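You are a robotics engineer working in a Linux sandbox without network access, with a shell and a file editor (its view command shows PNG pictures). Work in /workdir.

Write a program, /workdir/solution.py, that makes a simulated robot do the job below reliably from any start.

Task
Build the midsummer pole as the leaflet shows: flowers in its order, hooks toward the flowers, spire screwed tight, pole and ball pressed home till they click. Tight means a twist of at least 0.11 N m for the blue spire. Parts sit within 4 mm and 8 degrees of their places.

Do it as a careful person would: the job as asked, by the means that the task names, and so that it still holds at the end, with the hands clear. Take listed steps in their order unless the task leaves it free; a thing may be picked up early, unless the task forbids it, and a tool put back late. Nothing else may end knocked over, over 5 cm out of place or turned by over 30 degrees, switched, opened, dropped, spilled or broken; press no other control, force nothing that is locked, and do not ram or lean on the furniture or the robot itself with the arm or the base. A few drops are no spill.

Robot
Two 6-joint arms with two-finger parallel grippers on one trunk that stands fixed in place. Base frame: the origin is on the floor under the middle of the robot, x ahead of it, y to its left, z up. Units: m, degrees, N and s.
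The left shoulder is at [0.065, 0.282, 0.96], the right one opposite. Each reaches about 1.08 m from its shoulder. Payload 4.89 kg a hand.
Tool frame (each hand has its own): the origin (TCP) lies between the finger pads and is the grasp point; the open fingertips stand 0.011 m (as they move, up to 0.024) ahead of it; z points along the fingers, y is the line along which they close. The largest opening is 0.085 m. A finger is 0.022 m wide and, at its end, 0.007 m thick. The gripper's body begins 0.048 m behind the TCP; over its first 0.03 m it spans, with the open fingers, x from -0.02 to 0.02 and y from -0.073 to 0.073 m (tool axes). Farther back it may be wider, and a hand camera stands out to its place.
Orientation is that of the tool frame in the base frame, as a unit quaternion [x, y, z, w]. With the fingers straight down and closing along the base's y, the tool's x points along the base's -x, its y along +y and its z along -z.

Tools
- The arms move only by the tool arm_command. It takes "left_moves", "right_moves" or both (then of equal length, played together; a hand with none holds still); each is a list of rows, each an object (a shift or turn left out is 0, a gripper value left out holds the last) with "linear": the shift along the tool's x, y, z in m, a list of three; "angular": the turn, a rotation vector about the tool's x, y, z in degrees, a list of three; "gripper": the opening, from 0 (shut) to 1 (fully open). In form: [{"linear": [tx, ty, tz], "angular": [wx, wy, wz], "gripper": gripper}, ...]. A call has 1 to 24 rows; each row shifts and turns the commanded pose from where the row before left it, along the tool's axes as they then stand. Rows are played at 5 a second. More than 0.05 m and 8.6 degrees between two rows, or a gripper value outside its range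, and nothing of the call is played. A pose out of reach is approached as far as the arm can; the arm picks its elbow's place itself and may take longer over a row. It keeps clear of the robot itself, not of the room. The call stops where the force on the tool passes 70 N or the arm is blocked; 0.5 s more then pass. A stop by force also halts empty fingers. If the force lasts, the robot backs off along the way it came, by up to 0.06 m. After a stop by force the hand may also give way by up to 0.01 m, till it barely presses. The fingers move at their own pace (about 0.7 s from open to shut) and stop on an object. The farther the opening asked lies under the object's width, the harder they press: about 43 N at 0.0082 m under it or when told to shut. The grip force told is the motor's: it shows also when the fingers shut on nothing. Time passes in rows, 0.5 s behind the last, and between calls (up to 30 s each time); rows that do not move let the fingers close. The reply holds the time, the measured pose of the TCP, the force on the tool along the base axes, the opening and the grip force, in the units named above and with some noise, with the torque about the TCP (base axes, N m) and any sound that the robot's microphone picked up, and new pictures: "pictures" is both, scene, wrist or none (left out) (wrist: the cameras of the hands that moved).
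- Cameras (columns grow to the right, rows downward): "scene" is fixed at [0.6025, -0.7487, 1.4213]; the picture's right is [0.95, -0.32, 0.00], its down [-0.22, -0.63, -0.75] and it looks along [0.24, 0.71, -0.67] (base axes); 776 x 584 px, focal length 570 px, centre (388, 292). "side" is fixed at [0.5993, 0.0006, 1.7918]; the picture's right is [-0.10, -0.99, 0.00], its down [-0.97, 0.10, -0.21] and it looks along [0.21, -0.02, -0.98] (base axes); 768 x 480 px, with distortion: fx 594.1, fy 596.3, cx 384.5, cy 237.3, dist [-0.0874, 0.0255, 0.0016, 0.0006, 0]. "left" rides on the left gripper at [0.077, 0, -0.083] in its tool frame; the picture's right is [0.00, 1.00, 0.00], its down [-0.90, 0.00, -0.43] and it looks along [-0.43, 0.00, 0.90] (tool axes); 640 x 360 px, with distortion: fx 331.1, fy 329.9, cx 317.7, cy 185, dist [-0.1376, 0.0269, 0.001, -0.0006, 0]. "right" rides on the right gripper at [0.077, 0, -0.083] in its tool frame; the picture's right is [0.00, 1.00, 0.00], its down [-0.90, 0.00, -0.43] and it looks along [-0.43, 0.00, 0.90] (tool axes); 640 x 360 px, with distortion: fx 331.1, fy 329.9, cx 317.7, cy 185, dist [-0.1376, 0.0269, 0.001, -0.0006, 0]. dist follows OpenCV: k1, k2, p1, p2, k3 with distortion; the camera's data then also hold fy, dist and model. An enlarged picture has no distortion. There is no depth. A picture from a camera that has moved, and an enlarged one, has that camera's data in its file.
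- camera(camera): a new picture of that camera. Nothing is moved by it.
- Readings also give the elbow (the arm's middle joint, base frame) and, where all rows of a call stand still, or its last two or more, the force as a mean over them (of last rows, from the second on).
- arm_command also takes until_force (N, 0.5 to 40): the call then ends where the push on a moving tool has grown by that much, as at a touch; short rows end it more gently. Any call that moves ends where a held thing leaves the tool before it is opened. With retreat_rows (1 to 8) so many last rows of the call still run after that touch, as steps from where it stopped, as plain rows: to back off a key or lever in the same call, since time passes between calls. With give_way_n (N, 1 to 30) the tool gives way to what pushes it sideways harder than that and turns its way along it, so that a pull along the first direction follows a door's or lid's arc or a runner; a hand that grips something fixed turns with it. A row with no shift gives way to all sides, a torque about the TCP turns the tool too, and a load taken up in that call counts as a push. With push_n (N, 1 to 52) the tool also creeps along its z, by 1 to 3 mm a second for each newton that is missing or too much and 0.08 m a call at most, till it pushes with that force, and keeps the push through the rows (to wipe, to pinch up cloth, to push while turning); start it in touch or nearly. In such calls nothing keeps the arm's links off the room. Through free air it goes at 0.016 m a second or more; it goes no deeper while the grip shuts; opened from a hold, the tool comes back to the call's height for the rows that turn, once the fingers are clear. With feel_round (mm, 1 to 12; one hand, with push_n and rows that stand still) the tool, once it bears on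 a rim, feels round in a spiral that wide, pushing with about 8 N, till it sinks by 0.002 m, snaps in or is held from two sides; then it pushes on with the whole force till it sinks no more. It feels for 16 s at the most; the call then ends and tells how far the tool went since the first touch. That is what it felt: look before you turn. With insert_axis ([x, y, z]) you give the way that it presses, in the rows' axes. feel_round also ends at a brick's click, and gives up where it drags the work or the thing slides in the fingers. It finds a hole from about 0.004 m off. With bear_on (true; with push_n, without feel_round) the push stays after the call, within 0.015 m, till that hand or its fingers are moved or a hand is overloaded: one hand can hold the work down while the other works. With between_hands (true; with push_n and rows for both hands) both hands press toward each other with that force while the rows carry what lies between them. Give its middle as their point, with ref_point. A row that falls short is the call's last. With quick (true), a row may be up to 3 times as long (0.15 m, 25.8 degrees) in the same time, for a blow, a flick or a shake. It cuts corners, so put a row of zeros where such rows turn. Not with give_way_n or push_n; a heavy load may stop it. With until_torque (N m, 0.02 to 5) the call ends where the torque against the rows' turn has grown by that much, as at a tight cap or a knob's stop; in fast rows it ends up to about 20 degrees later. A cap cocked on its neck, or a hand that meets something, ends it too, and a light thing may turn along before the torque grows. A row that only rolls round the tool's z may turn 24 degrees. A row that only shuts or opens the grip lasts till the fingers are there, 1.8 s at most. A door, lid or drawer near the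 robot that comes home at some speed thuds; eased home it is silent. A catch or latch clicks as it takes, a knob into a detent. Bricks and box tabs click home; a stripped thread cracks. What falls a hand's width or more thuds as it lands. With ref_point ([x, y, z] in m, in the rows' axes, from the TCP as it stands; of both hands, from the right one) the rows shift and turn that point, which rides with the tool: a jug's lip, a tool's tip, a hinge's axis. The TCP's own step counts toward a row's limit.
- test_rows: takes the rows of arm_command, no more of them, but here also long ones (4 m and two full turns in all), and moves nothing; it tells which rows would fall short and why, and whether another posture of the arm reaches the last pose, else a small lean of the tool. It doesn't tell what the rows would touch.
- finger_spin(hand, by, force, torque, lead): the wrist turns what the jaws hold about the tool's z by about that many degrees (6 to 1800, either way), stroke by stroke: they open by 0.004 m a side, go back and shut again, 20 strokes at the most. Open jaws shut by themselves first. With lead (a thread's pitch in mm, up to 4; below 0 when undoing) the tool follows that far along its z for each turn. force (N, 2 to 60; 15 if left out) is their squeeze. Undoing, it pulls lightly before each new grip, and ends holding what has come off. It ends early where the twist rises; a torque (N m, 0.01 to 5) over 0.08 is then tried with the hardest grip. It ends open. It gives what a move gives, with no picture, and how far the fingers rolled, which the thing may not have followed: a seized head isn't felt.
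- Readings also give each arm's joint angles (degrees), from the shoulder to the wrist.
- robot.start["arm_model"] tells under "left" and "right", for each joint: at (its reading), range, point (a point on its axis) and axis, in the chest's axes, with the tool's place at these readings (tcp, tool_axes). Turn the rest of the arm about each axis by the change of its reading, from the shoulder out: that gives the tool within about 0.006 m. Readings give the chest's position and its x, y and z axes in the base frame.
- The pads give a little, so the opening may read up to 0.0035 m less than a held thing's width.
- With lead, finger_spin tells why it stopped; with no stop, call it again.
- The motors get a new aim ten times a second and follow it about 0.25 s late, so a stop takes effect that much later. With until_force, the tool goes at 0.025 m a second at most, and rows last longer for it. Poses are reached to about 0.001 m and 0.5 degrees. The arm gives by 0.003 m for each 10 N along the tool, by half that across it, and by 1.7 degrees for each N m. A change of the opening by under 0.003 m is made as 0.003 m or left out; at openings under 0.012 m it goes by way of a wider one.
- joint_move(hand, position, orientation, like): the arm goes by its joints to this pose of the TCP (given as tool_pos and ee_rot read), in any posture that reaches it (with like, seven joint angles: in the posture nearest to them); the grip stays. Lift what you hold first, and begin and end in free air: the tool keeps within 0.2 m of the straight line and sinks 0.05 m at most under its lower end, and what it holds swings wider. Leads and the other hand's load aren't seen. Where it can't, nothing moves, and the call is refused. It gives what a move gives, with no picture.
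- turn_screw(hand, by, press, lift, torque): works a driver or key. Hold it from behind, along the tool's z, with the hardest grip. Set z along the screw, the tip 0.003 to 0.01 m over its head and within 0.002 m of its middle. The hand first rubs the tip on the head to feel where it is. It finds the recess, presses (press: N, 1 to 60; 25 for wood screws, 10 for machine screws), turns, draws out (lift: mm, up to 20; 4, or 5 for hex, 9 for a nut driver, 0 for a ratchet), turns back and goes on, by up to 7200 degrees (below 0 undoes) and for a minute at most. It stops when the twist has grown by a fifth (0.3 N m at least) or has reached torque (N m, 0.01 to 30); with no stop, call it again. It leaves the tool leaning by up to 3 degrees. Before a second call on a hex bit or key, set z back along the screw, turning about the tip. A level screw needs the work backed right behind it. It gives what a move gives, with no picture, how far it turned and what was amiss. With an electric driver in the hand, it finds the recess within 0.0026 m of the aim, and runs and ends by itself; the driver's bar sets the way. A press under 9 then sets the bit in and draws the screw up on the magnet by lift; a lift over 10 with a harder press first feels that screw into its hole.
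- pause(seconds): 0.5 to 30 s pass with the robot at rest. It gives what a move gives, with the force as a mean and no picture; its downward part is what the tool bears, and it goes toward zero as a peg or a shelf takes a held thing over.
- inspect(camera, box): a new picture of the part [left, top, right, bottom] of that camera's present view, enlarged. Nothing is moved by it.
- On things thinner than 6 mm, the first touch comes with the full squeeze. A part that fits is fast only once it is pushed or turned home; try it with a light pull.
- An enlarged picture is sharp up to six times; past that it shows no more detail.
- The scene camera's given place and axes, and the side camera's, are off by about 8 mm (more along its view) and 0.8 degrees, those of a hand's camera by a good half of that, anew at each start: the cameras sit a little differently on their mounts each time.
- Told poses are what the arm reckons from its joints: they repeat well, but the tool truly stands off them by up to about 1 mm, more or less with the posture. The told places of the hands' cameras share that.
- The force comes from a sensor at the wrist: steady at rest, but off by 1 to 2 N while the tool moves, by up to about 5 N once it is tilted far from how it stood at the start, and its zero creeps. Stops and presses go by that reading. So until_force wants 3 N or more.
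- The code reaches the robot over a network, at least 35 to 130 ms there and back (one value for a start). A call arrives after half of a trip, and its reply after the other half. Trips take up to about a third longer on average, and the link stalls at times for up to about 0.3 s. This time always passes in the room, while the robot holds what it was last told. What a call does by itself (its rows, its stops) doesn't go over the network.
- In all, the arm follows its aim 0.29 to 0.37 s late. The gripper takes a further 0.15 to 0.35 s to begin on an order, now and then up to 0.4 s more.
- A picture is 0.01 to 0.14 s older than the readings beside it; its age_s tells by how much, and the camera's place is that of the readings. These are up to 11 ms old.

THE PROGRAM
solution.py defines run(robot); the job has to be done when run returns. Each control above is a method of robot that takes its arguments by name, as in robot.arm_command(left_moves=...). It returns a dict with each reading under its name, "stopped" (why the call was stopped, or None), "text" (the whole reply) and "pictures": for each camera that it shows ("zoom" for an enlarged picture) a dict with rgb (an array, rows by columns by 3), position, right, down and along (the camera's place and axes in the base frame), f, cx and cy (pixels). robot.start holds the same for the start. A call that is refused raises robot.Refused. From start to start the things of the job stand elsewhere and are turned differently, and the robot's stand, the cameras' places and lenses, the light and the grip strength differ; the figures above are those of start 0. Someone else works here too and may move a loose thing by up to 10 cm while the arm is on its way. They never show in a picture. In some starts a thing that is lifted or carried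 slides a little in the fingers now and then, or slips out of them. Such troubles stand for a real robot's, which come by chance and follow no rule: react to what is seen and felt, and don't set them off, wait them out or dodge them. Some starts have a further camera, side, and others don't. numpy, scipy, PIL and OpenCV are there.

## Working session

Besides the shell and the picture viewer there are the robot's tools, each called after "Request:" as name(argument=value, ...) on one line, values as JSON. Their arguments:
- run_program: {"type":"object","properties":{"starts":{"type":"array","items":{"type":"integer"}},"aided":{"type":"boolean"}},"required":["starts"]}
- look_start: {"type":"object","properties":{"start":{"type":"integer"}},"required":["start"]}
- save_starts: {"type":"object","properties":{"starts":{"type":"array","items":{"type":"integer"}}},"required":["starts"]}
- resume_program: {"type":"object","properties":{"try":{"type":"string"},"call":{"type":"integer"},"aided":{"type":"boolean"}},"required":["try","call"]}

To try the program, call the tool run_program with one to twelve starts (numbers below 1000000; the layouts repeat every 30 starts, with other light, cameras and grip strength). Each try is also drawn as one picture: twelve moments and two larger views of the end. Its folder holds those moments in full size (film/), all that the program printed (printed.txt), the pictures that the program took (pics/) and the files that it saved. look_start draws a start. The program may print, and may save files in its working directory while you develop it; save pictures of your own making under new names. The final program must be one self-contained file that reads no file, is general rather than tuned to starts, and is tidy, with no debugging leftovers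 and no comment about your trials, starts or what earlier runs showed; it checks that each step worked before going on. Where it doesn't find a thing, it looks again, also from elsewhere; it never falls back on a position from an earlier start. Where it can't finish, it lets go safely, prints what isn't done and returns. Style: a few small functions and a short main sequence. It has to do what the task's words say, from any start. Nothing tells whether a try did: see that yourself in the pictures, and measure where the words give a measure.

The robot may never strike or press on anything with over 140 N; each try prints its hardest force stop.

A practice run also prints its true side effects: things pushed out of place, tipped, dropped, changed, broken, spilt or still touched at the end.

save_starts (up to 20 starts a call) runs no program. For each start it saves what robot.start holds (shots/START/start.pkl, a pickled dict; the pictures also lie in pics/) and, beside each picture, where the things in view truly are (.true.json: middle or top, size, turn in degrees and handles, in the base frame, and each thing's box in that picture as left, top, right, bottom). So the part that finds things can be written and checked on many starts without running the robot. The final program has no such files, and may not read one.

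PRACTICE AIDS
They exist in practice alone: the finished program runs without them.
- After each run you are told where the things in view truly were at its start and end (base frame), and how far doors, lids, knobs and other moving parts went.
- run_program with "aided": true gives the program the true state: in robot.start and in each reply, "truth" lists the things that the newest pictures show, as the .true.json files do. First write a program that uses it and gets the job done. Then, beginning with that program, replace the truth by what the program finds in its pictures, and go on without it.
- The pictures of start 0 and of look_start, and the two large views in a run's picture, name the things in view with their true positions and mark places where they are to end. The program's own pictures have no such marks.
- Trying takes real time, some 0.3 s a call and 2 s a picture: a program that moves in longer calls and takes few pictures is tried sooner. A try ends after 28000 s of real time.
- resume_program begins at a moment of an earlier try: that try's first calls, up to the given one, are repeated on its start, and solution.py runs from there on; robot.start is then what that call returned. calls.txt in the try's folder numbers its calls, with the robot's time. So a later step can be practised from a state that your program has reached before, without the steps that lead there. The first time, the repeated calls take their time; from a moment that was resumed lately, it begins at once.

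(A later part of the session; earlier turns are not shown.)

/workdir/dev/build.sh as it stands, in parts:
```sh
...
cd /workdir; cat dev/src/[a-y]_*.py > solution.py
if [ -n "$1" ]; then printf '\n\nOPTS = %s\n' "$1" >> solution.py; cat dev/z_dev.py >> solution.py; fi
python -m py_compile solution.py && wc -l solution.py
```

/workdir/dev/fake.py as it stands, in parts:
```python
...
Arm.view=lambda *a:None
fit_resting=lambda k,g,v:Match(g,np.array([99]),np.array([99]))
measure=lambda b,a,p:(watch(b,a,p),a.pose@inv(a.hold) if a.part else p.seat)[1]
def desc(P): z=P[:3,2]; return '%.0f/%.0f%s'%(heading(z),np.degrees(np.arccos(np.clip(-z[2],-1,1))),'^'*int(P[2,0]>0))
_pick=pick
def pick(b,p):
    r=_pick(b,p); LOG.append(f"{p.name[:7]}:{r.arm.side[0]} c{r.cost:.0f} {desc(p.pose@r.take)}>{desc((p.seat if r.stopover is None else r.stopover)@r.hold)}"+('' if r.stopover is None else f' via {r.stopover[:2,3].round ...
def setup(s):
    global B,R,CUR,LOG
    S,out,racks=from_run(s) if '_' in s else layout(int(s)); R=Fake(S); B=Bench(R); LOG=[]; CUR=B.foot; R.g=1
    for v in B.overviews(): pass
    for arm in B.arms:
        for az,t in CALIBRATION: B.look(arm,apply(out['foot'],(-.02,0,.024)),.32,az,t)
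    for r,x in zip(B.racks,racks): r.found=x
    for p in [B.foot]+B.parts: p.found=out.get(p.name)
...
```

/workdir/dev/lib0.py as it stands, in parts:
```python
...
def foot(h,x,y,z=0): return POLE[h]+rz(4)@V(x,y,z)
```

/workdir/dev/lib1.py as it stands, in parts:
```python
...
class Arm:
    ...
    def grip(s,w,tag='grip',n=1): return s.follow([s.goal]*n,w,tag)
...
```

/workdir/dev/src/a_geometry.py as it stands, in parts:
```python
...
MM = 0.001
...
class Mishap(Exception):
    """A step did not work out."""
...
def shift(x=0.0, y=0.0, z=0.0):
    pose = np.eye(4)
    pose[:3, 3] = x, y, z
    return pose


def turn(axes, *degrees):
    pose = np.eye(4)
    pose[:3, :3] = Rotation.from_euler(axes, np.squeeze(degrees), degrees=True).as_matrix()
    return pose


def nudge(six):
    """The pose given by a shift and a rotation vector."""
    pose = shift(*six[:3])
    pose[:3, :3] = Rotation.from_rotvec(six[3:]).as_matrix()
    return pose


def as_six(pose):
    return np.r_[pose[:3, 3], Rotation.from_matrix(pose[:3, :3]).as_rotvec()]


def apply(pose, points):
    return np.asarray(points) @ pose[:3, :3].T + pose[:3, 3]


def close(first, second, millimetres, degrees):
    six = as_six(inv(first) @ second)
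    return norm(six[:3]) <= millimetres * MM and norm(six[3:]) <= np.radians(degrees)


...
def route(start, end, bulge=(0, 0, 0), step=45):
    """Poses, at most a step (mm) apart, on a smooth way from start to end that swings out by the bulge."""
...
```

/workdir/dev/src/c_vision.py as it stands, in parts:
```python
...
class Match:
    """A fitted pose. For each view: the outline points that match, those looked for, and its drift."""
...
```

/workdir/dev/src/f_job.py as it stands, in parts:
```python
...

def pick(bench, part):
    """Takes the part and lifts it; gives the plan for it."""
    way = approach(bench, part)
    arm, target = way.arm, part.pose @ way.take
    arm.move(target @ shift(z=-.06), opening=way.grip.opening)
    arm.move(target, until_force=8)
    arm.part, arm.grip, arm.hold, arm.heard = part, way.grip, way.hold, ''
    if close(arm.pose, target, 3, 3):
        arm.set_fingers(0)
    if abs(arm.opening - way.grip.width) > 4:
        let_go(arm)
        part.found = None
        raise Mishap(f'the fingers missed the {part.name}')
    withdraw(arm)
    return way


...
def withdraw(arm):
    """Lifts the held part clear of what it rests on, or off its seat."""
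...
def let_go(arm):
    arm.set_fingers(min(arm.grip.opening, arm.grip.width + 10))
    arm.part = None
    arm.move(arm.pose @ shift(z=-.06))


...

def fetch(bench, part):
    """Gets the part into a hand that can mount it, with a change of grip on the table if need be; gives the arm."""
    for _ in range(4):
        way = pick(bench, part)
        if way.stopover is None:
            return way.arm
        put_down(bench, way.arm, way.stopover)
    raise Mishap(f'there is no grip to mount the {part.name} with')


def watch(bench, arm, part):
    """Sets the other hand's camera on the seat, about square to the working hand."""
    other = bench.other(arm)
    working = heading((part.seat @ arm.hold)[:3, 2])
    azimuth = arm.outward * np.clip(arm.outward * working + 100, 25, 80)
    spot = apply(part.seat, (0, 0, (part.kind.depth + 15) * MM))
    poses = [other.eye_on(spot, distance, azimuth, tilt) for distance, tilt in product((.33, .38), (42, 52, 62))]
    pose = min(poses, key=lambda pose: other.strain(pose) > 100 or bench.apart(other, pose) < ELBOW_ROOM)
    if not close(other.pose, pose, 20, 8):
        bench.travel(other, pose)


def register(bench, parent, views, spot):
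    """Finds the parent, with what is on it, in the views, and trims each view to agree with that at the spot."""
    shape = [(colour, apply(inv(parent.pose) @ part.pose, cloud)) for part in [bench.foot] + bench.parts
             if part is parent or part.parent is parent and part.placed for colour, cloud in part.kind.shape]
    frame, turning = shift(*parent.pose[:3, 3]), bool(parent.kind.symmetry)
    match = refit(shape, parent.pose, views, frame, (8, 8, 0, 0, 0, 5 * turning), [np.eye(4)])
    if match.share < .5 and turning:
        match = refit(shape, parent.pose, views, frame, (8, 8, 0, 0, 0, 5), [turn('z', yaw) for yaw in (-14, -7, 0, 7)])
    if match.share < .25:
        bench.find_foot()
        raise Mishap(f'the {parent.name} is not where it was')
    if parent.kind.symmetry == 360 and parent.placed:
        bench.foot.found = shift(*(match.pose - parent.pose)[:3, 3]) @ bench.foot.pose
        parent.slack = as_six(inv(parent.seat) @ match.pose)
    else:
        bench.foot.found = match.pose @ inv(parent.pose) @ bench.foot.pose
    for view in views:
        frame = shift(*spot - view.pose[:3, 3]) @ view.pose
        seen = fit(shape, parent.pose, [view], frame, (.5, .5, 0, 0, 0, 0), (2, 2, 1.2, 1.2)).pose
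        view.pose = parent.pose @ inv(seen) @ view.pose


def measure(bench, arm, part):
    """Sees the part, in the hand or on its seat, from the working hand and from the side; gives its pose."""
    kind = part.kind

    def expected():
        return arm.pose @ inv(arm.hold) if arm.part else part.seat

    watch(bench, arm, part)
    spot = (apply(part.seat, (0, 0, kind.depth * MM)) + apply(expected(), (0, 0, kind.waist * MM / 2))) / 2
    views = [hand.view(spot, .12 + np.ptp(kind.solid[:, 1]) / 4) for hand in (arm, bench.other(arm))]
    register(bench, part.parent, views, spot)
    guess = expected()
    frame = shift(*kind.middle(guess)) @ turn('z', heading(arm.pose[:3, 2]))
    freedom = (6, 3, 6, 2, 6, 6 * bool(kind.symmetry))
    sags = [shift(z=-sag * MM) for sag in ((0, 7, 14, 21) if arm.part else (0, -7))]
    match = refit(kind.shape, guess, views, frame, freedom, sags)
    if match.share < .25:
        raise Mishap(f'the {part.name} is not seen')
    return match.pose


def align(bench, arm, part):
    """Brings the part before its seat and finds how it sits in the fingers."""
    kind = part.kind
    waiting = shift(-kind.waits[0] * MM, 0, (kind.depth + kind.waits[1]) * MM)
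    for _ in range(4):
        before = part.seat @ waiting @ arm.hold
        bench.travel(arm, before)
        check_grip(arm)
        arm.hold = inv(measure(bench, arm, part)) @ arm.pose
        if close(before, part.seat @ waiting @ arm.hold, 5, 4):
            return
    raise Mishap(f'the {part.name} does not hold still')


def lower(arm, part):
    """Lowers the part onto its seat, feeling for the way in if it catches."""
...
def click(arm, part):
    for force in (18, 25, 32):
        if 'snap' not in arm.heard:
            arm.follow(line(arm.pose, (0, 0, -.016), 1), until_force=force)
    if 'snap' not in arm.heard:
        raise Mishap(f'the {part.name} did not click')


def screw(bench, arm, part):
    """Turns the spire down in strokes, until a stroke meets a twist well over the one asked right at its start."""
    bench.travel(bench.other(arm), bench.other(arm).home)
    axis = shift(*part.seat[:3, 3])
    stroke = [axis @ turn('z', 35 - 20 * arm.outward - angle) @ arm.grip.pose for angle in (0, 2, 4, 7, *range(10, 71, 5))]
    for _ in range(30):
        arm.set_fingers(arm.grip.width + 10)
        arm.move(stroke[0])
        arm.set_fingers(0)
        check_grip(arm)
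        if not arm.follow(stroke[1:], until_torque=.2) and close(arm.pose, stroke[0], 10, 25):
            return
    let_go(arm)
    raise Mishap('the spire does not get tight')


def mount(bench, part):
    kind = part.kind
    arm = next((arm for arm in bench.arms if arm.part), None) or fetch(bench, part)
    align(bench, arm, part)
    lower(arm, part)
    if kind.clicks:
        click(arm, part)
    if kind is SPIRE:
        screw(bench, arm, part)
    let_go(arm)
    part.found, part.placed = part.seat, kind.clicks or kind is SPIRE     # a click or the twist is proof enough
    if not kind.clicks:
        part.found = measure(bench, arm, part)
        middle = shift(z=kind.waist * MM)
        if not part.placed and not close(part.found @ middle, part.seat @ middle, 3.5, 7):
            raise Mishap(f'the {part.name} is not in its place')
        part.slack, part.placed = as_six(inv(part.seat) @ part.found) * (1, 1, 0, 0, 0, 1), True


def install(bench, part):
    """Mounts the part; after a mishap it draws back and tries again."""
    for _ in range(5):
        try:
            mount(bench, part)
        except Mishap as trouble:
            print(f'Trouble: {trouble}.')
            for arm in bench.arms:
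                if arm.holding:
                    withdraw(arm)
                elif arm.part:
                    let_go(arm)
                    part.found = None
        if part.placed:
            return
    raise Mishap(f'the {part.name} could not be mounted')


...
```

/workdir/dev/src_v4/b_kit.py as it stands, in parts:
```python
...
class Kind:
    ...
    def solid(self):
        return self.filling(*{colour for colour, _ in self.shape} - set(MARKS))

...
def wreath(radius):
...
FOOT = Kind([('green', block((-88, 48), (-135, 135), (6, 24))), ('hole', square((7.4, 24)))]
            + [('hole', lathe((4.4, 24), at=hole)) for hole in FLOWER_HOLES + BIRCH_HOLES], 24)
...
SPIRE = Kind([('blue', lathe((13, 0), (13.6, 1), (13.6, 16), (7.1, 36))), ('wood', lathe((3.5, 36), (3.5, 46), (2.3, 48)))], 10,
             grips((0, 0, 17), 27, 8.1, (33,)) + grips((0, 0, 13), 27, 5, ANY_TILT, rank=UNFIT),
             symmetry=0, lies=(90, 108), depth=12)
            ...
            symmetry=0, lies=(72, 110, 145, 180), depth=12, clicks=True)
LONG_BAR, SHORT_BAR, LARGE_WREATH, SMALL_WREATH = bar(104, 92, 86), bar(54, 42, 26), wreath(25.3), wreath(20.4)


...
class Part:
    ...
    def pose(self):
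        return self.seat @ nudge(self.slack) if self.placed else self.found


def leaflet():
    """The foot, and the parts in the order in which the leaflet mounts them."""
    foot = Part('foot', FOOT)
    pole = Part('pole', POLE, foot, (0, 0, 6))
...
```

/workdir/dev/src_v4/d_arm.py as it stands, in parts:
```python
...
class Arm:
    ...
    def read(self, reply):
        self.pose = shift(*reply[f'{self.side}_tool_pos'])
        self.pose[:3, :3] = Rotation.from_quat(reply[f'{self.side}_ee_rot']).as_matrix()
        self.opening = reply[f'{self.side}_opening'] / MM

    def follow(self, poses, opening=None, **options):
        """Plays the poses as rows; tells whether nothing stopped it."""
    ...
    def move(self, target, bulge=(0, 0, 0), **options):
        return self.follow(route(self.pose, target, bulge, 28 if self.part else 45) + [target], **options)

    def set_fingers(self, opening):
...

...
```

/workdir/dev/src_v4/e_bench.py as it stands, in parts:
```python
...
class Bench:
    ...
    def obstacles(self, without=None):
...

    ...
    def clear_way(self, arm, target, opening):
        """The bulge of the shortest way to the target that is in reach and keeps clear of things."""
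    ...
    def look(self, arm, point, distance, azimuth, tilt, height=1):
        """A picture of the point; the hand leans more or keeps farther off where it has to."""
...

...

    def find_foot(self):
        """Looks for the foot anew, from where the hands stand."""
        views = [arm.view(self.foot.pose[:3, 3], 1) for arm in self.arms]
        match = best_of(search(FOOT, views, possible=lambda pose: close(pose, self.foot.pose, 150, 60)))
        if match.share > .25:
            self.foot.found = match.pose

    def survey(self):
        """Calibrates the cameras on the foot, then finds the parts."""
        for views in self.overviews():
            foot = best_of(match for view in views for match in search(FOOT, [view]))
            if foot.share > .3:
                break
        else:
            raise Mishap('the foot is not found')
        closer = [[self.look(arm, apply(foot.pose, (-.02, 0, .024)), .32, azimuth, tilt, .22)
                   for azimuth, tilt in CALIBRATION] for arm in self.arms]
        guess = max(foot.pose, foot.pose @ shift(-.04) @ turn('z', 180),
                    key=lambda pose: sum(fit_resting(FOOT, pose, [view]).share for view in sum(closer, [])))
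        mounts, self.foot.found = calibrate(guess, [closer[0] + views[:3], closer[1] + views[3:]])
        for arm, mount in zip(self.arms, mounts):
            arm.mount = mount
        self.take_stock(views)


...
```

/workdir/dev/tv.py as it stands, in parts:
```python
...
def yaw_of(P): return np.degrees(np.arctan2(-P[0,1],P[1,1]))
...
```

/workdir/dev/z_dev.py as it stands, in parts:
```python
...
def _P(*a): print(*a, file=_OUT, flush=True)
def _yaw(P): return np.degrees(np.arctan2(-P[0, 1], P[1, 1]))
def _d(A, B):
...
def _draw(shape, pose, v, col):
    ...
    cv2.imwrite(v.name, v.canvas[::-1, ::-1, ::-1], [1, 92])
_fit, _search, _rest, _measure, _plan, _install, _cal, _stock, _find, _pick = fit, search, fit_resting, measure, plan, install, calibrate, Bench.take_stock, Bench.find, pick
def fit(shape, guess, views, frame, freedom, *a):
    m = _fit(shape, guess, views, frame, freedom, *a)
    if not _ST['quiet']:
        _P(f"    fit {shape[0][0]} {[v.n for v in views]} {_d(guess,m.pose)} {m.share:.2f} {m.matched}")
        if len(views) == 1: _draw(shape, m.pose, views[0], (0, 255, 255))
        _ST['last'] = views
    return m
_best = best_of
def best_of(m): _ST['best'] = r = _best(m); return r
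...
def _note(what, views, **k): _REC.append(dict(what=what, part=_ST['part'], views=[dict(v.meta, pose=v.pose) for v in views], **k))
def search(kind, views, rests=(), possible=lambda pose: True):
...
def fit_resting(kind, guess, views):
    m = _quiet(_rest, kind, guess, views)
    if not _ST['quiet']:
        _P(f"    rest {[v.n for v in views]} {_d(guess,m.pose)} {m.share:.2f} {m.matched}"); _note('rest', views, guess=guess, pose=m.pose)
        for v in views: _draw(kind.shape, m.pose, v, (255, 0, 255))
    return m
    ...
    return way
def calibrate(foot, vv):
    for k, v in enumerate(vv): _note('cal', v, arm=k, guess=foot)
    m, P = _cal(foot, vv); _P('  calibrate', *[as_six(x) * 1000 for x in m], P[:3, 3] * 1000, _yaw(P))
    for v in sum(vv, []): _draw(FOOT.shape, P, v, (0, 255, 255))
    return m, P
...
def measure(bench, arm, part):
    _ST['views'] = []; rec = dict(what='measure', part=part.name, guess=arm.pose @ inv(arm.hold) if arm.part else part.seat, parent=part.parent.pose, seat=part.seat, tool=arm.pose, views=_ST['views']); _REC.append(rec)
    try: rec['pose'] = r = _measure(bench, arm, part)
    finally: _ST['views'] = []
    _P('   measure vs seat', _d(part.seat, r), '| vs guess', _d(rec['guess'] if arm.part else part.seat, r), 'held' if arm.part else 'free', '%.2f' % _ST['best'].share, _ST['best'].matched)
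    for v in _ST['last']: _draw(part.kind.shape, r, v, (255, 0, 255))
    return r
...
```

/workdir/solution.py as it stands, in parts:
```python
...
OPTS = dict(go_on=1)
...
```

```bash
cd /workdir/dev; python - <<'EOF'
s=open('src/e_bench.py').read()
a=s.index('    def find_foot('); b=s.index('    def survey(')
s=s[:a]+'''    def find_foot(self, views):
        """Looks for the foot anew, near where it was."""
        before = self.foot.pose
        match = best_of([fit_resting(FOOT, before, views)]
                        + search(FOOT, views, possible=lambda pose: close(pose, before, 150, 60)))
        if match.share > .25:
            self.foot.found = match.pose

'''+s[b:]
open('src/e_bench.py','w').write(s)

s=open('src/f_job.py').read()
s=s.replace('''def pick(bench, part):
    """Takes the part and lifts it; gives the plan for it."""''','''def grasp(bench, part):
    """Closes a hand on the part; gives the plan for it."""''').replace('''        raise Mishap(f'the fingers missed the {part.name}')
    withdraw(arm)
''','''        raise Mishap(f'the fingers missed the {part.name}')
''').replace('''        way = pick(bench, part)
''','''        way = grasp(bench, part)
        withdraw(way.arm)
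''')
a=s.index('def register('); b=s.index('def measure(')
s=s[:a]+'''def register(bench, parent, views):
    """Finds the parent, with what is on it, in the views, and trims each view to agree with that."""
    shape = [(colour, apply(inv(parent.pose) @ part.pose, cloud)) for part in [bench.foot] + bench.parts
             if part is parent or part.parent is parent and part.placed for colour, cloud in part.kind.shape]
    freedom = (8, 8, 0, 0, 0, 5 * (parent.kind.symmetry == 360))
    match = refit(shape, parent.pose, views, shift(*parent.pose[:3, 3]), freedom, [np.eye(4)], drift=.7)
    if match.share < .35:
        bench.find_foot([arm.view(bench.foot.pose[:3, 3], 1) for arm in bench.arms])
        raise Mishap(f'the {parent.name} is not where it was')
    if parent.kind in BARS:
        bench.foot.found = shift(*(match.pose - parent.pose)[:3, 3]) @ bench.foot.pose
        parent.settle(match.pose)
    else:
        bench.foot.found = match.pose @ inv(parent.pose) @ bench.foot.pose
    for view, drift in zip(views, match.drifts):
        view.pose = inv(drift) @ view.pose


'''+s[b:]
s=s.replace("    register(bench, part.parent, views, spot)\n","    register(bench, part.parent, views)\n")
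s=s.replace("part.seat @ waiting @ arm.hold, 5, 4)","part.seat @ waiting @ arm.hold, 5, 7)")
s=s.replace('''    stroke = [axis @ turn('z', 35 - 20 * arm.outward - angle) @ arm.grip.pose for angle in (0, 2, 4, 7, *range(10, 71, 5))]
''','''    angles = (*range(6), 7, 9, 12, *range(15, 72, 4))
    stroke = [axis @ turn('z', 35 - 20 * arm.outward - angle) @ arm.grip.pose for angle in angles]
''')
a=s.index('def mount('); b=s.index('def install(')
s=s[:a]+'''def straighten(bench, bar):
    """Turns a bar back in line with the foot if the spire has dragged it round."""
    for tries_left in (2, 1, 0):
        views = [bench.look(arm, apply(bar.seat, (0, 0, -.05)), .34, -15, 15) for arm in bench.arms]
        bench.find_foot(views)
        bar.settle(fit_resting(bar.kind, bar.seat, views).pose)
        if abs(bar.slack[5]) * bar.kind.solid[:, 1].max() < 2.5 * MM or not tries_left:
            return
        bar.found, bar.placed = bar.pose, False
        try:
            arm = grasp(bench, bar).arm
            arm.move(shift(*(bar.pose - bar.seat)[:3, 3]) @ bar.seat @ arm.hold, until_force=8)
            let_go(arm)
        finally:
            bar.placed = True


def mount(bench, part):
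    kind = part.kind
    arm = next((arm for arm in bench.arms if arm.part), None) or fetch(bench, part)
    align(bench, arm, part)
    lower(arm, part)
    if kind.clicks:
        click(arm, part)
    if kind is SPIRE:
        screw(bench, arm, part)
    let_go(arm)
    part.found = part.seat
    if not kind.clicks and kind is not SPIRE:
        part.found = measure(bench, arm, part)
        joint = shift(z=min(kind.waist, kind.depth) * MM)
        if not close(part.found @ joint, part.seat @ joint, 3, 7):
            raise Mishap(f'the {part.name} is not in its place')
    part.settle(part.found)
    if kind is SPIRE:
        for bar in (other for other in bench.parts if other.kind in BARS):
            straighten(bench, bar)


'''+s[b:]
open('src/f_job.py','w').write(s)

s=open('src/b_kit.py').read()
s=s.replace("""LONG_BAR, SHORT_BAR, LARGE_WREATH, SMALL_WREATH = bar(104, 92, 86), bar(54, 42, 26), wreath(25.3), wreath(20.4)
""","""LONG_BAR, SHORT_BAR = BARS = bar(104, 92, 86), bar(54, 42, 26)
LARGE_WREATH, SMALL_WREATH = wreath(25.3), wreath(20.4)
""")
s=s.replace("""        return self.seat @ nudge(self.slack) if self.placed else self.found
""","""        return self.seat @ nudge(self.slack) if self.placed else self.found

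    def settle(self, pose):
        \"\"\"Notes that it is mounted, and just how.\"\"\"
        self.slack, self.placed = as_six(inv(self.seat) @ pose) * (1, 1, 0, 0, 0, 1), True
""")
open('src/b_kit.py','w').write(s)

s=open('z_dev.py').read()
s=s.replace("Bench.find, pick","Bench.find, fetch")
a=s.index("def pick("); b=s.index("def calibrate(")
s=s[:a]+'''def fetch(bench, part):
    arm = _pick(bench, part); drops = OPTS.get('drop', {}); drops = drops.get(_KEY, drops)
    for name in list(drops):
        if name in part.name:
            share = drops.pop(name)
            if name == 'white' and isinstance(share, tuple):
                bench.foot.found = shift(*share[:2]) @ bench.foot.pose @ turn('z', share[2]); _P('  INJECTED foot error'); continue
            target = part.seat @ shift(-part.kind.waits[0] * MM, 0, (part.kind.depth + part.kind.waits[1]) * MM) @ arm.hold
            poses = route(arm.pose, target, bench.clear_way(arm, target, arm.opening), 28)
            arm.follow(poses[:max(int(len(poses) * share), 1)]); _P('  INJECTED DROP at', arm.pose[:3, 3] * 1000); arm.set_fingers(arm.grip.width + 12); arm.set_fingers(0)
    return arm
_straighten = straighten
def straighten(bench, bar):
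    if OPTS.get('twist', {}).get(_KEY, {}).get(bar.name):
        bench.look(bench.arms[1], apply(bar.seat, (0, 0, -.05)), .34, -15, 15); bar.found, bar.placed = bar.pose, False; arm = grasp(bench, bar).arm
        arm.move(shift(*(bar.pose - bar.seat)[:3, 3]) @ bar.seat @ turn('z', OPTS['twist'][_KEY][bar.name]) @ arm.hold, until_force=8); let_go(arm); bar.placed = True; _P('  INJECTED twist')
    _straighten(bench, bar); _P(f'  straight {bar.name} {np.degrees(bar.slack[5]):.1f} foot {_yaw(bench.foot.pose):.1f}', bench.foot.pose[:2, 3] * 1000)
import os as _os
_KEY = int(_os.getcwd().rsplit('start', 1)[1]) if 'start' in _os.getcwd() else -1
'''+s[b:]
s=s.replace("""def fit(shape, guess, views, frame, freedom, *a):
    m = _fit(shape, guess, views, frame, freedom, *a)
    if not _ST['quiet']:
        _P(f"    fit {shape[0][0]} {[v.n for v in views]} {_d(guess,m.pose)} {m.share:.2f} {m.matched}")
        if len(views) == 1: _draw(shape, m.pose, views[0], (0, 255, 255))
        _ST['last'] = views
    return m""","""_refit = refit
def refit(shape, guess, views, *a, **k):
    m = _refit(shape, guess, views, *a, **k); _ST['last'] = views
    if k:
        _P(f"    reg {[v.n for v in views]} {_d(guess,m.pose)} {m.share:.2f} {np.array(m.matched)} drift {np.array([norm(d[:3,3]) for d in m.drifts])*1000}")
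        for v, d in zip(views, m.drifts): _draw(shape, d @ m.pose, v, (0, 255, 255))
    return m""")
s=s.replace("{m.share:.2f} {m.matched}\"); _note('rest'","{m.share:.2f} {np.array(m.matched)}\"); _note('rest'").replace("_ST['best'].share, _ST['best'].matched)","_ST['best'].share, np.array(_ST['best'].matched))")
open('z_dev.py','w').write(s)
s=open('fake.py').read()
s=s.replace("_pick=pick\ndef pick(b,p):","Bench.find_foot=lambda *a:None\n_pick=grasp\ndef grasp(b,p):").replace("fit_resting=lambda k,g,v:Match(g,np.array([99]),np.array([99]))","fit_resting=lambda k,g,v:Match(g@turn('z',-5*(k in BARS and len(v)==2 and R.__dict__.setdefault(k,[]).append(1) is None and len(R.__dict__[k])==1)),np.array([99]),np.array([99]))")
open('fake.py','w').write(s)
EOF
export OMP_NUM_THREADS=1; timeout 500 python fake.py 026_start{3,6,7,8,10,12,13,19} | sed 's/white f.*| spire/spire/;s/| large l.*//'
```

```text
026_start3 sim 767 cpu 14 set() spire:r c4 15/33>5/33 | long ba:r c9 90/55^>95/55^ | short b:r c9 90/45^>95/45^ g2 | ball:l c4 -15/35>-25/35 g1 
026_start6 sim 771 cpu 14 set() spire:r c4 15/33>1/33 | long ba:r c9 86/55^>91/55^ | short b:r c8 86/45^>91/45^ g1 | ball:r c5 15/35>16/35 g2 
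026_start7 sim 819 cpu 15 set() spire:r c4 15/33>15/33 | long ba:l c11 -80/45^>-75/45^ | short b:l c10 -80/45^>-75/45^ g1 | ball:r c5 15/35>15/35 g3 
026_start8 sim 776 cpu 13 set() spire:r c5 15/33>53/33 | long ba:r c10 78/45^>83/45^ | short b:r c9 78/45^>83/45^ g1 | ball:r c4 15/35>8/35 g2 
026_start10 sim 780 cpu 15 set() spire:r c4 15/33>-1/33 | long ba:r c9 84/55^>89/55^ | short b:r c9 84/45^>89/45^ g1 | ball:r c5 30/35>14/35 g2 
026_start12 sim 778 cpu 15 set() spire:r c5 15/33>5/33 | long ba:r c13 90/55^>95/55^ | short b:r c14 90/55^>95/55^ g1 | ball:l c5 -15/35>-25/35 g1 
026_start13 sim 739 cpu 15 set() spire:r c5 15/33>1/33 | long ba:r c9 86/55^>91/55^ | short b:r c8 86/45^>91/45^ g1 | ball:l c5 -15/35>-29/35 g1 
026_start19 sim 775 cpu 13 set() spire:r c5 15/33>49/33 | long ba:r c10 74/45^>79/45^ | short b:r c9 74/45^>79/45^ g1 | ball:l c5 -15/35>-26/35 g2 
```

```bash
cd /workdir/dev; grep -h "plan " ../runs/026_start6/out.txt | sed -n '24,29p' | cut -c1-100; grep -h "plan " ../runs/026_start12/out.txt | sed -n '24,31p' | cut -c1-120; cat > t17.py <<'EOF'
# fake runs with one loose part moved by up to 10 cm
exec(open('/workdir/dev/fake.py').read().split("if __name__")[0])
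rng=np.random.default_rng(int(sys.argv[1])); N=int(sys.argv[2]); straighten=lambda *a:None; screw=lambda *a:None
import io,contextlib
for s in sys.argv[3:]:
    setup(s); base={p.name:p.found for p in B.parts}; out=[]
    for k in (10,11,12,13,14):
        for it in range(N):
            for j,p in enumerate(B.parts): p.found,p.placed=base[p.name],j<k
            CUR=B.parts[k]; tree=cKDTree(B.obstacles(without=CUR)[:,:2])
            while 1:
                a=rng.uniform(0,6.283); P=shift(*rng.uniform(.08,.1)*np.array([np.cos(a),np.sin(a)]))@base[CUR.name]@turn('z',rng.uniform(-25,25)); body=apply(P,CUR.kind.solid)[:,:2]
                if tree.query(body)[0].min()>.008 and body[:,0].min()>.6: break
            CUR.found=P; LOG.clear(); R.bad=set(); R.g=1
            for arm in B.arms: arm.part=None; arm.move(arm.home)
            R.bad=set()
            try:
                with contextlib.redirect_stdout(io.StringIO()): mount(B,CUR)
                if R.bad: out.append(f'{CUR.name} {R.bad}')
            except Mishap as e: out.append(f'{CUR.name}@{(P[:2,3]*1000).round()},{yaw_of(P):.0f} gap {tree.query(body)[0].min()*1000:.0f}: {str(e)[:22]} {len(LOG)}')
    print(s,len(out),'of',5*N,out,flush=True)
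EOF
export OMP_NUM_THREADS=1; (timeout 570 python t17.py 1 8 026_start{3,6,7,8,10,12} > /tmp/a.txt &);  timeout 570 python t17.py 2 8 026_start{13,14,15,16,17,19}; sleep 5; cat /tmp/a.txt
```

```text
   plan right c1 w23/37 -15/35 > 13/35  cpu 0.1
   plan right c11 w22/36 95/45^ > 89/45^  cpu 0.1
   plan right c9 w22/36 95/45^ > 89/45^  cpu 0.1
   plan right c5 w22/36 98/45^ > 89/45^  cpu 0.0
   plan right c5 w22/36 98/45^ > 89/45^  cpu 0.0
   plan right c5 w27/41 15/33 > 59/33  cpu 0.2
   plan right c1 w23/37 -15/35 > 22/35  cpu 0.1
   plan right c25 w22/36 87/45^ > 120/45^ stopover [ 800. -320.  740.] up1.0 yaw 30 cpu 0.2
   plan right c25 w22/36 87/45^ > 120/45^ stopover [ 800. -320.  740.] up1.0 yaw 30 cpu 0.2
   plan right c34 w5/19 -4/35 > 30/35 stopover [ 800. -320.  740.] up1.0 yaw 30 cpu 0.2
   plan right c34 w5/19 -4/35 > 30/35 stopover [ 800. -320.  740.] up1.0 yaw 30 cpu 0.2
   plan left c16 w22/36 -60/45^ > -83/45^  cpu 0.1
   plan left c17 w22/36 -60/45^ > -83/45^  cpu 0.1
   plan right c5 w27/41 15/33 > 66/33  cpu 0.1Traceback (most recent call last):
  File "/workdir/dev/t17.py", line 12, in <module>
    a=rng.uniform(0,6.283); P=shift(*rng.uniform(.08,.1)*np.array([np.cos(a),np.sin(a)]))@base[CUR.name]@turn('z',rng.uniform(-25,25)); body=apply(P,CUR.kind.solid)[:,:2]
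                              ~~~~~~~~~~~~~~~~~~~~~~~~~~~~~~~~~~~~~~~~~~~~~~~~~~~~~~~~~~~^~~~~~~~~~~~~~~
ValueError: matmul: Input operand 1 does not have enough dimensions (has 0, gufunc core with signature (n?,k),(k,m?)->(n?,m?) requires 1)
```

```bash
cd /workdir/dev; grep "stock.*NO" ../runs/026_start*/out.txt | cut -c1-120; grep -h "stock" ../runs/026_start*/out.txt | python -c "
import sys,re,collections
d=collections.defaultdict(list)
for l in sys.stdin:
    m=re.match(r'\s*stock ([a-z ]+?) (\[.*\] -?\d+|NO) \[(.*)\]',l); v=[int(x) for x in m[3].split(',')] if m[3] else [0]; d[m[1]].append(v)
for k,v in d.items(): print(k,'first min',min(x[0] for x in v),'second',min(x[1] if len(x)>1 else 0 for x in v),max(x[1] if len(x)>1 else 0 for x in v),'third max',max(x[2] if len(x)>2 else 0 for x in v))
"; cat /tmp/a.txt
```

```text
../runs/026_start13/out.txt:  stock sleeve NO [31, 27, 26, 24]
rack first min 66 second 30 68 third max 46
white flower first min 50 second 12 22 third max 16
blue flower first min 58 second 8 17 third max 14
yellow flower first min 58 second 0 71 third max 13
pink flower first min 54 second 0 0 third max 0
red flower first min 58 second 0 15 third max 9
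purple flower first min 54 second 0 0 third max 0
orange flower first min 57 second 0 0 third max 0
left birch first min 67 second 56 75 third max 29
right birch first min 67 second 56 75 third max 29
pole first min 46 second 12 43 third max 36
long bar first min 68 second 47 57 third max 54
sleeve first min 31 second 27 45 third max 41
short bar first min 69 second 47 70 third max 64
spire first min 69 second 0 17 third max 0
ball first min 72 second 0 33 third max 0
large left wreath first min 72 second 65 78 third max 57
large right wreath first min 72 second 65 78 third max 57
small left wreath first min 61 second 58 77 third max 72
small right wreath first min 61 second 58 77 third max 72
```

```bash
cd /workdir; ls; ls dev dev/src; wc dev/src/*; cat dev/build.sh; cat /tmp/a.txt | tail -30; ps aux | grep python | head
```

```text
__pycache__
dev
pics
runs
shots
solution.py
start0
dev:
build.sh
cal0.py
cal19.pkl
ends.py
fake.py
held.py
kin.py
lib0.py
lib1.py
m1.png
m2.png
meas.py
mo.py
mont.py
o.sh
reach.py
reach2.py
show.sh
src
src_v1
src_v2
src_v3
src_v4
t.py
t1.py
t10.py
t11.py
t12.py
t13.py
t14.py
t15.py
t16.py
t17.py
t2.py
t2b.py
t3.py
t4.py
t5.py
t6.py
t7.py
t8.py
t9.py
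tv.py
yaws.py
z_dev.py
z_dev_v3.py

dev/src:
a_geometry.py
b_kit.py
c_vision.py
d_arm.py
e_bench.py
f_job.py
   93   429  3020 dev/src/a_geometry.py
  202  1439 10224 dev/src/b_kit.py
  260  1729 13267 dev/src/c_vision.py
  108   722  5671 dev/src/d_arm.py
  217  1402 11198 dev/src/e_bench.py
  270  1335 11083 dev/src/f_job.py
 1150  7056 54463 total
#!/bin/bash
# build.sh            -> clean solution.py ; build.sh "dict(...)" -> with the development wrapper
cd /workdir; cat dev/src/[a-y]_*.py > solution.py
if [ -n "$1" ]; then printf '\n\nOPTS = %s\n' "$1" >> solution.py; cat dev/z_dev.py >> solution.py; fi
python -m py_compile solution.py && wc -l solution.py
026_start3 1 of 40 ["short bar {'reach right short bar'}"]
agent     6640  0.0  0.0   7696  3180 ?        S    16:19   0:00 timeout 570 python t17.py 1 8 026_start3 026_start6 026_start7 026_start8 026_start10 026_start12
agent     6687  0.0  0.0   4320  2660 ?        S    16:20   0:00 grep python
```

```bash
cd /workdir/dev/src; cat a_geometry.py b_kit.py
```

```text
"""Builds the midsummer pole kit with two arms.

One arm carries each part while the other watches from the side. Parts are located by fitting
their outlines to the pictures of the hand cameras.

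Poses are 4 x 4 matrices in the base frame. A part's own frame has its origin in the middle of
its underside, z up and x away from the robot.
"""
from dataclasses import dataclass
from functools import cache, cached_property
from itertools import product

import cv2
import numpy as np
from numpy.linalg import inv, norm
from scipy.linalg import block_diag
from scipy.ndimage import uniform_filter1d
from scipy.optimize import least_squares
from scipy.spatial import Delaunay, cKDTree
from scipy.spatial.distance import cdist
from scipy.spatial.transform import Rotation

MM = 0.001
TABLE = 0.74


class Mishap(Exception):
    """A step did not work out."""


# ---------------------------------------------------------------- geometry

def shift(x=0.0, y=0.0, z=0.0):
    pose = np.eye(4)
    pose[:3, 3] = x, y, z
    return pose


def turn(axes, *degrees):
    pose = np.eye(4)
    pose[:3, :3] = Rotation.from_euler(axes, np.squeeze(degrees), degrees=True).as_matrix()
    return pose


def nudge(six):
    """The pose given by a shift and a rotation vector."""
    pose = shift(*six[:3])
    pose[:3, :3] = Rotation.from_rotvec(six[3:]).as_matrix()
    return pose


def as_six(pose):
    return np.r_[pose[:3, 3], Rotation.from_matrix(pose[:3, :3]).as_rotvec()]


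def apply(pose, points):
    return np.asarray(points) @ pose[:3, :3].T + pose[:3, 3]


def close(first, second, millimetres, degrees):
    six = as_six(inv(first) @ second)
    return norm(six[:3]) <= millimetres * MM and norm(six[3:]) <= np.radians(degrees)


def aim(azimuth, tilt):
    """Tool orientation: fingers tilted from straight down toward the azimuth, camera underneath."""
    return turn('ZY', azimuth, 180 - tilt)


def heading(direction):
    return np.degrees(np.arctan2(direction[1], direction[0]))


def route(start, end, bulge=(0, 0, 0), step=45):
    """Poses, at most a step (mm) apart, on a smooth way from start to end that swings out by the bulge."""
    way, bulge, down = (end - start)[:3, 3], np.array(bulge), aim(0, 0)
    first, last = (Rotation.from_matrix((pose @ down)[:3, :3]).as_euler('ZXY', degrees=True) for pose in (start, end))
    speed = max(norm(6 * u * (1 - u) * way + 3 * (1 - 2 * u) * bulge) for u in np.linspace(0, 1, 9))
    rows = int(max(speed / (step * MM), 1.5 * norm(last - first) / 7.5, 1)) + 1
    poses = []
    for u in np.linspace(0, 1, rows + 1)[1:]:
        share = u * u * (3 - 2 * u)
        poses.append(shift(*start[:3, 3] + share * way + 3 * u * (1 - u) * bulge)
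                     @ turn('ZXY', first + share * (last - first)) @ down)
    return poses


def line(start, way, step):
    """Poses from start along the way (m), about step (mm) apart."""
    rows = int(np.ceil(norm(way) / (step * MM)))
    return [shift(*np.multiply(way, k / rows)) @ start for k in range(1, rows + 1)]


# ---------------------------------------------------------------- the kit (sizes in mm)

def block(xs, ys, zs):
    return np.array(list(product(xs, ys, zs))) * MM


def square(*levels):
    """The corners of squares (half width, height) about the z axis."""
    return np.vstack([block((-half, half), (-half, half), (z,)) for half, z in levels])


def lathe(*rings, at=(0, 0), sides=24):
    """Points on rings (radius, height) about an upright axis."""
    angles = np.arange(sides) * 2 * np.pi / sides
    return np.array([(at[0] + r * np.cos(a), at[1] + r * np.sin(a), z) for r, z in rings for a in angles]) * MM


def globe(radius, height, lowest=0, step=15):
    angles = np.radians(range(lowest, 181, step))
    return lathe(*zip(radius * np.sin(angles), height - radius * np.cos(angles)), sides=360 // step)


def fingertips(opening):
    """How far the fingertips stand ahead of the TCP at this opening."""
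    return 24 - 13 * (opening / 85) ** 1.7


@dataclass(eq=False)
class Grip:
    """One way to hold a part."""
    pose: np.ndarray    # of the tool, in the part's frame
    width: float
    opening: float      # before and after
    rank: float         # how poor it is for mounting


SPARE, UNFIT = 12, 100      # ranks of grips for parts that have fallen, and of those that only serve to move a part
ANY_TILT = [sign * tilt for tilt in range(45, 180, 15) for sign in (1, -1)]


def grips(point, width, bite, tilts, azimuths=(0,), rank=0, frame=np.eye(4)):
    """Grips whose fingertips reach past the point by the bite. The tilts are in order of preference."""
    centre = shift(*np.multiply(point, MM)) @ frame
    return [Grip(centre @ aim(azimuth, tilt) @ shift(z=(bite - fingertips(width)) * MM), width, width + slack, rank + k + tight)
            for (k, tilt), azimuth, (slack, tight) in product(enumerate(tilts), azimuths, ((14, 0), (7, 6)))]


MARKS = ('hole', 'heart')   # flat pieces that lie inside a part's outline


@dataclass(eq=False)
class Kind:
    """What the program knows about one kind of part."""
    shape: list             # convex pieces, each a colour and its corners; the first is the body
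    waist: float            # height of the body's middle
    grips: list = ()
    symmetry: int = 360     # turn about z that leaves it the same; 0 if it is round
    twins: list = ()        # further turns, about its middle, that leave it the same
    stands: float = 0       # height of its underside over the table, as supplied
    lies: tuple = ()        # tilts about y at which it can come to rest
    depth: float = 18       # how far it goes in or on
    waits: tuple = (0, 22)  # where it is held to be measured: in front of its seat, and over its entry
    clicks: bool = False

    def middle(self, pose):
        return apply(pose, (0, 0, self.waist * MM))

    def filling(self, *colours):
        """Points that fill the part's pieces of these colours."""
        clouds = []
        for cloud in (cloud for colour, cloud in self.shape if colour in colours):
            low, high = cloud.min(0) / MM, cloud.max(0) / MM
            spacing = 7 if min(high[:2] - low[:2]) > 50 else 4
            grid = block(*[np.linspace(a, b, int((b - a) / spacing) + 2) for a, b in zip(low, high)])
            clouds += [cloud[::len(cloud) // 60 + 1], grid[Delaunay(cloud).find_simplex(grid, tol=1e-6) >= 0]]
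        return np.vstack(clouds)

    @cached_property
    def solid(self):
        return self.filling(*{colour for colour, _ in self.shape} - set(MARKS))

    @cached_property
    def turns(self):
        middle = shift(z=self.waist * MM)
        return [middle @ twin @ turn('z', angle) @ inv(middle)
                for twin in (np.eye(4), *self.twins) for angle in range(0, 360, self.symmetry or 15)]

    @cached_property
    def supplied(self):
        return shift(z=TABLE + self.stands * MM)

    @cached_property
    def rests(self):
        """Its poses on the bare table, with the middle over the origin."""
        poses = [turn('y', tilt) @ shift(z=-self.waist * MM) for tilt in (0,) * (not self.stands) + self.lies]
        return [shift(z=TABLE - apply(pose, self.solid)[:, 2].min()) @ pose for pose in poses]


def flower(colour):
    petals = [(colour, lathe((4.6, 47), (4.6, 57), at=(8.4 * np.sin(a), 8.4 * np.cos(a)), sides=12))
              for a in np.radians(range(0, 360, 60))]
    heart = [('heart', lathe((4.3, 58)))] * (colour == 'white')    # white petals hardly stand out from the table
    holds = (grips((0, 0, 52), 26, 8.3, (30, 38, 46), (0, 15, 30, 45)) + grips((0, 0, 52), 26, 4, ANY_TILT, rank=SPARE)
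             + grips((0, 0, 32), 8, 3, ANY_TILT, rank=SPARE + 6))
    return Kind(petals + heart + [('wood', lathe((3, 0), (4, 1.5), (4, 47)))], 52, holds, 60, stands=6, lies=(80, 180))


def bar(half, hook, depth):
    hooks = [('wood', block(xs, (y - 2.5, y + 2.5), zs))
             for y in (hook, -hook) for xs, zs in (((-37, -11), (3, 8)), ((-41, -37), (3, 13)))]
    holds = []
    for side in (-1, 1):
        for aside, (rank, tilt) in product((15, 30), enumerate((45, 55, 35))):
            point = (0, side * aside, 1.5 + 11 * np.sin(np.radians(tilt)))
            holds += grips(point, 22, 0, (-tilt,), (90 * side,), rank + aside / 15)
        for sign in (1, -1):
            holds += grips((-26, side * hook, 6.5), 5, -3, np.multiply((35, 50, 130, 145), sign), (90 - 90 * sign,), UNFIT)
    return Kind([('green', block((-11, 11), (-half, half), (0, 14)))] + hooks, 7, holds,
                lies=(90, 180), depth=depth, waits=(35, 20))


def wreath(radius):
    beads = [globe(4.75, 0, step=30) + np.array([0, np.sin(a), np.cos(a)]) * (radius - 4.2) * MM + (0, 0, radius * MM)
             for a in np.radians(range(0, 361, 20))]
    holds = (grips((0, 0, radius), 2 * radius, 4.5, (40, 46, 52))
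             + grips((0, 0, radius), 2 * radius, 2.2, (80, -80, 90, -90), rank=SPARE))
    return Kind([('green', np.vstack(pair)) for pair in zip(beads, beads[1:])], radius, holds, 180,
                [turn('x', angle) for angle in range(15, 360, 15)], stands=6, lies=(90,), depth=radius - 7, waits=(34, 0))


def rack(depth, width, height):
    return Kind([('wood', block((-depth / 2, depth / 2), (-width / 2, width / 2), (0, height)))], height / 2, symmetry=180)


FLOWER_ORDER = ('white', 'blue', 'yellow', 'pink', 'red', 'purple', 'orange')
FLOWER_HOLES = [(-66, 37 * k) for k in range(3, -4, -1)]
BIRCH_HOLES = [(20, 105), (20, -105)]
RACKS = rack(103, 230, 24), rack(89, 230, 24), rack(56, 270, 11)
FOOT = Kind([('green', block((-88, 48), (-135, 135), (6, 24))), ('hole', square((7.4, 24)))]
            + [('hole', lathe((4.4, 24), at=hole)) for hole in FLOWER_HOLES + BIRCH_HOLES], 24)
BIRCH = Kind([('green', lathe((4.5, 48), (12.3, 54), (16.4, 61), (16.8, 67), (15.5, 77), (12.6, 86), (7.3, 95), (2, 100.5))),
              ('pale', lathe((3, 0), (4, 1.5), (4, 48)))], 68,
             grips((0, 0, 66), 33, 9.4, (35, 43, 51)) + grips((0, 0, 66), 33, 8, ANY_TILT, rank=SPARE),
             symmetry=0, stands=6, lies=(79,))
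POLE = Kind([('green', lathe((11.9, 18), (11.9, 162))), ('wood', square((6, 0), (7, 2), (7, 18))),
             ('wood', square((5, 162), (5, 231), (3.4, 233.5))), ('steel', lathe((2.6, 234), (2.6, 246), (1.5, 247.7)))], 90,
            grips((0, 0, 82), 24, 8.5, (46, 52), range(0, 90, 15))
            + grips((0, 0, 110), 24, 4.5, (60, -60, 75, -75, 90, -90), range(0, 90, 15), SPARE),
            symmetry=90, stands=6, lies=(90,), clicks=True)
SLEEVE = Kind([('green', lathe((12, 0), (12, 46)))], 23,
              grips((0, 0, 35), 23, 8.6, (35, 43, 51)) + grips((0, 0, 31), 23, 4.5, ANY_TILT[:8], rank=SPARE)
              + grips((0, 0, 23), 46, 5, (0,), rank=UNFIT, frame=turn('x', 90)),
              symmetry=0, twins=[turn('x', 180)], lies=(90,), depth=72)
SPIRE = Kind([('blue', lathe((13, 0), (13.6, 1), (13.6, 16), (7.1, 36))), ('wood', lathe((3.5, 36), (3.5, 46), (2.3, 48)))], 10,
             grips((0, 0, 17), 27, 8.1, (33,)) + grips((0, 0, 13), 27, 5, ANY_TILT, rank=UNFIT),
             symmetry=0, lies=(90, 108), depth=12)
BALL = Kind([('yellow', globe(12.6, 14.1, 45)), ('yellow', lathe((8.6, 0), (8.6, 5)))], 14.1,
            grips((0, 0, 14.4), 25.4, 6.9, (35, 42)) + grips((0, 0, 14.1), 25.4, 5, ANY_TILT, rank=SPARE),
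            symmetry=0, lies=(72, 110, 145, 180), depth=12, clicks=True)
LONG_BAR, SHORT_BAR = BARS = bar(104, 92, 86), bar(54, 42, 26)
LARGE_WREATH, SMALL_WREATH = wreath(25.3), wreath(20.4)


@dataclass(eq=False)
class Part:
    name: str
    kind: Kind
    parent: 'Part' = None
    offset: tuple = ()          # of its seat from the parent's origin
    found: np.ndarray = None    # where it was last seen
    placed: bool = False
    slack: tuple = (0,) * 6     # how it sits off its seat, within its play

    @property
    def seat(self):
        return self.parent.pose @ shift(*np.multiply(self.offset, MM))

    @property
    def pose(self):
        return self.seat @ nudge(self.slack) if self.placed else self.found

    def settle(self, pose):
        """Notes that it is mounted, and just how."""
        self.slack, self.placed = as_six(inv(self.seat) @ pose) * (1, 1, 0, 0, 0, 1), True


def leaflet():
    """The foot, and the parts in the order in which the leaflet mounts them."""
    foot = Part('foot', FOOT)
    pole = Part('pole', POLE, foot, (0, 0, 6))
    long_bar, short_bar = Part('long bar', LONG_BAR, pole, (0, 0, 162)), Part('short bar', SHORT_BAR, pole, (0, 0, 222))
    spire = Part('spire', SPIRE, pole, (0, 0, 236))
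    return foot, [
        *(Part(f'{colour} flower', flower(colour), foot, (*hole, 6)) for colour, hole in zip(FLOWER_ORDER, FLOWER_HOLES)),
        *(Part(f'{side} birch', BIRCH, foot, (*hole, 6)) for side, hole in zip(('left', 'right'), BIRCH_HOLES)),
        pole, long_bar, Part('sleeve', SLEEVE, pole, (0, 0, 176)), short_bar, spire, Part('ball', BALL, spire, (0, 0, 36)),
        Part('large left wreath', LARGE_WREATH, long_bar, (-25, 92, -34.8)),
        Part('large right wreath', LARGE_WREATH, long_bar, (-25, -92, -34.8)),
        Part('small left wreath', SMALL_WREATH, short_bar, (-25, 42, -25)),
        Part('small right wreath', SMALL_WREATH, short_bar, (-25, -42, -25))]
```

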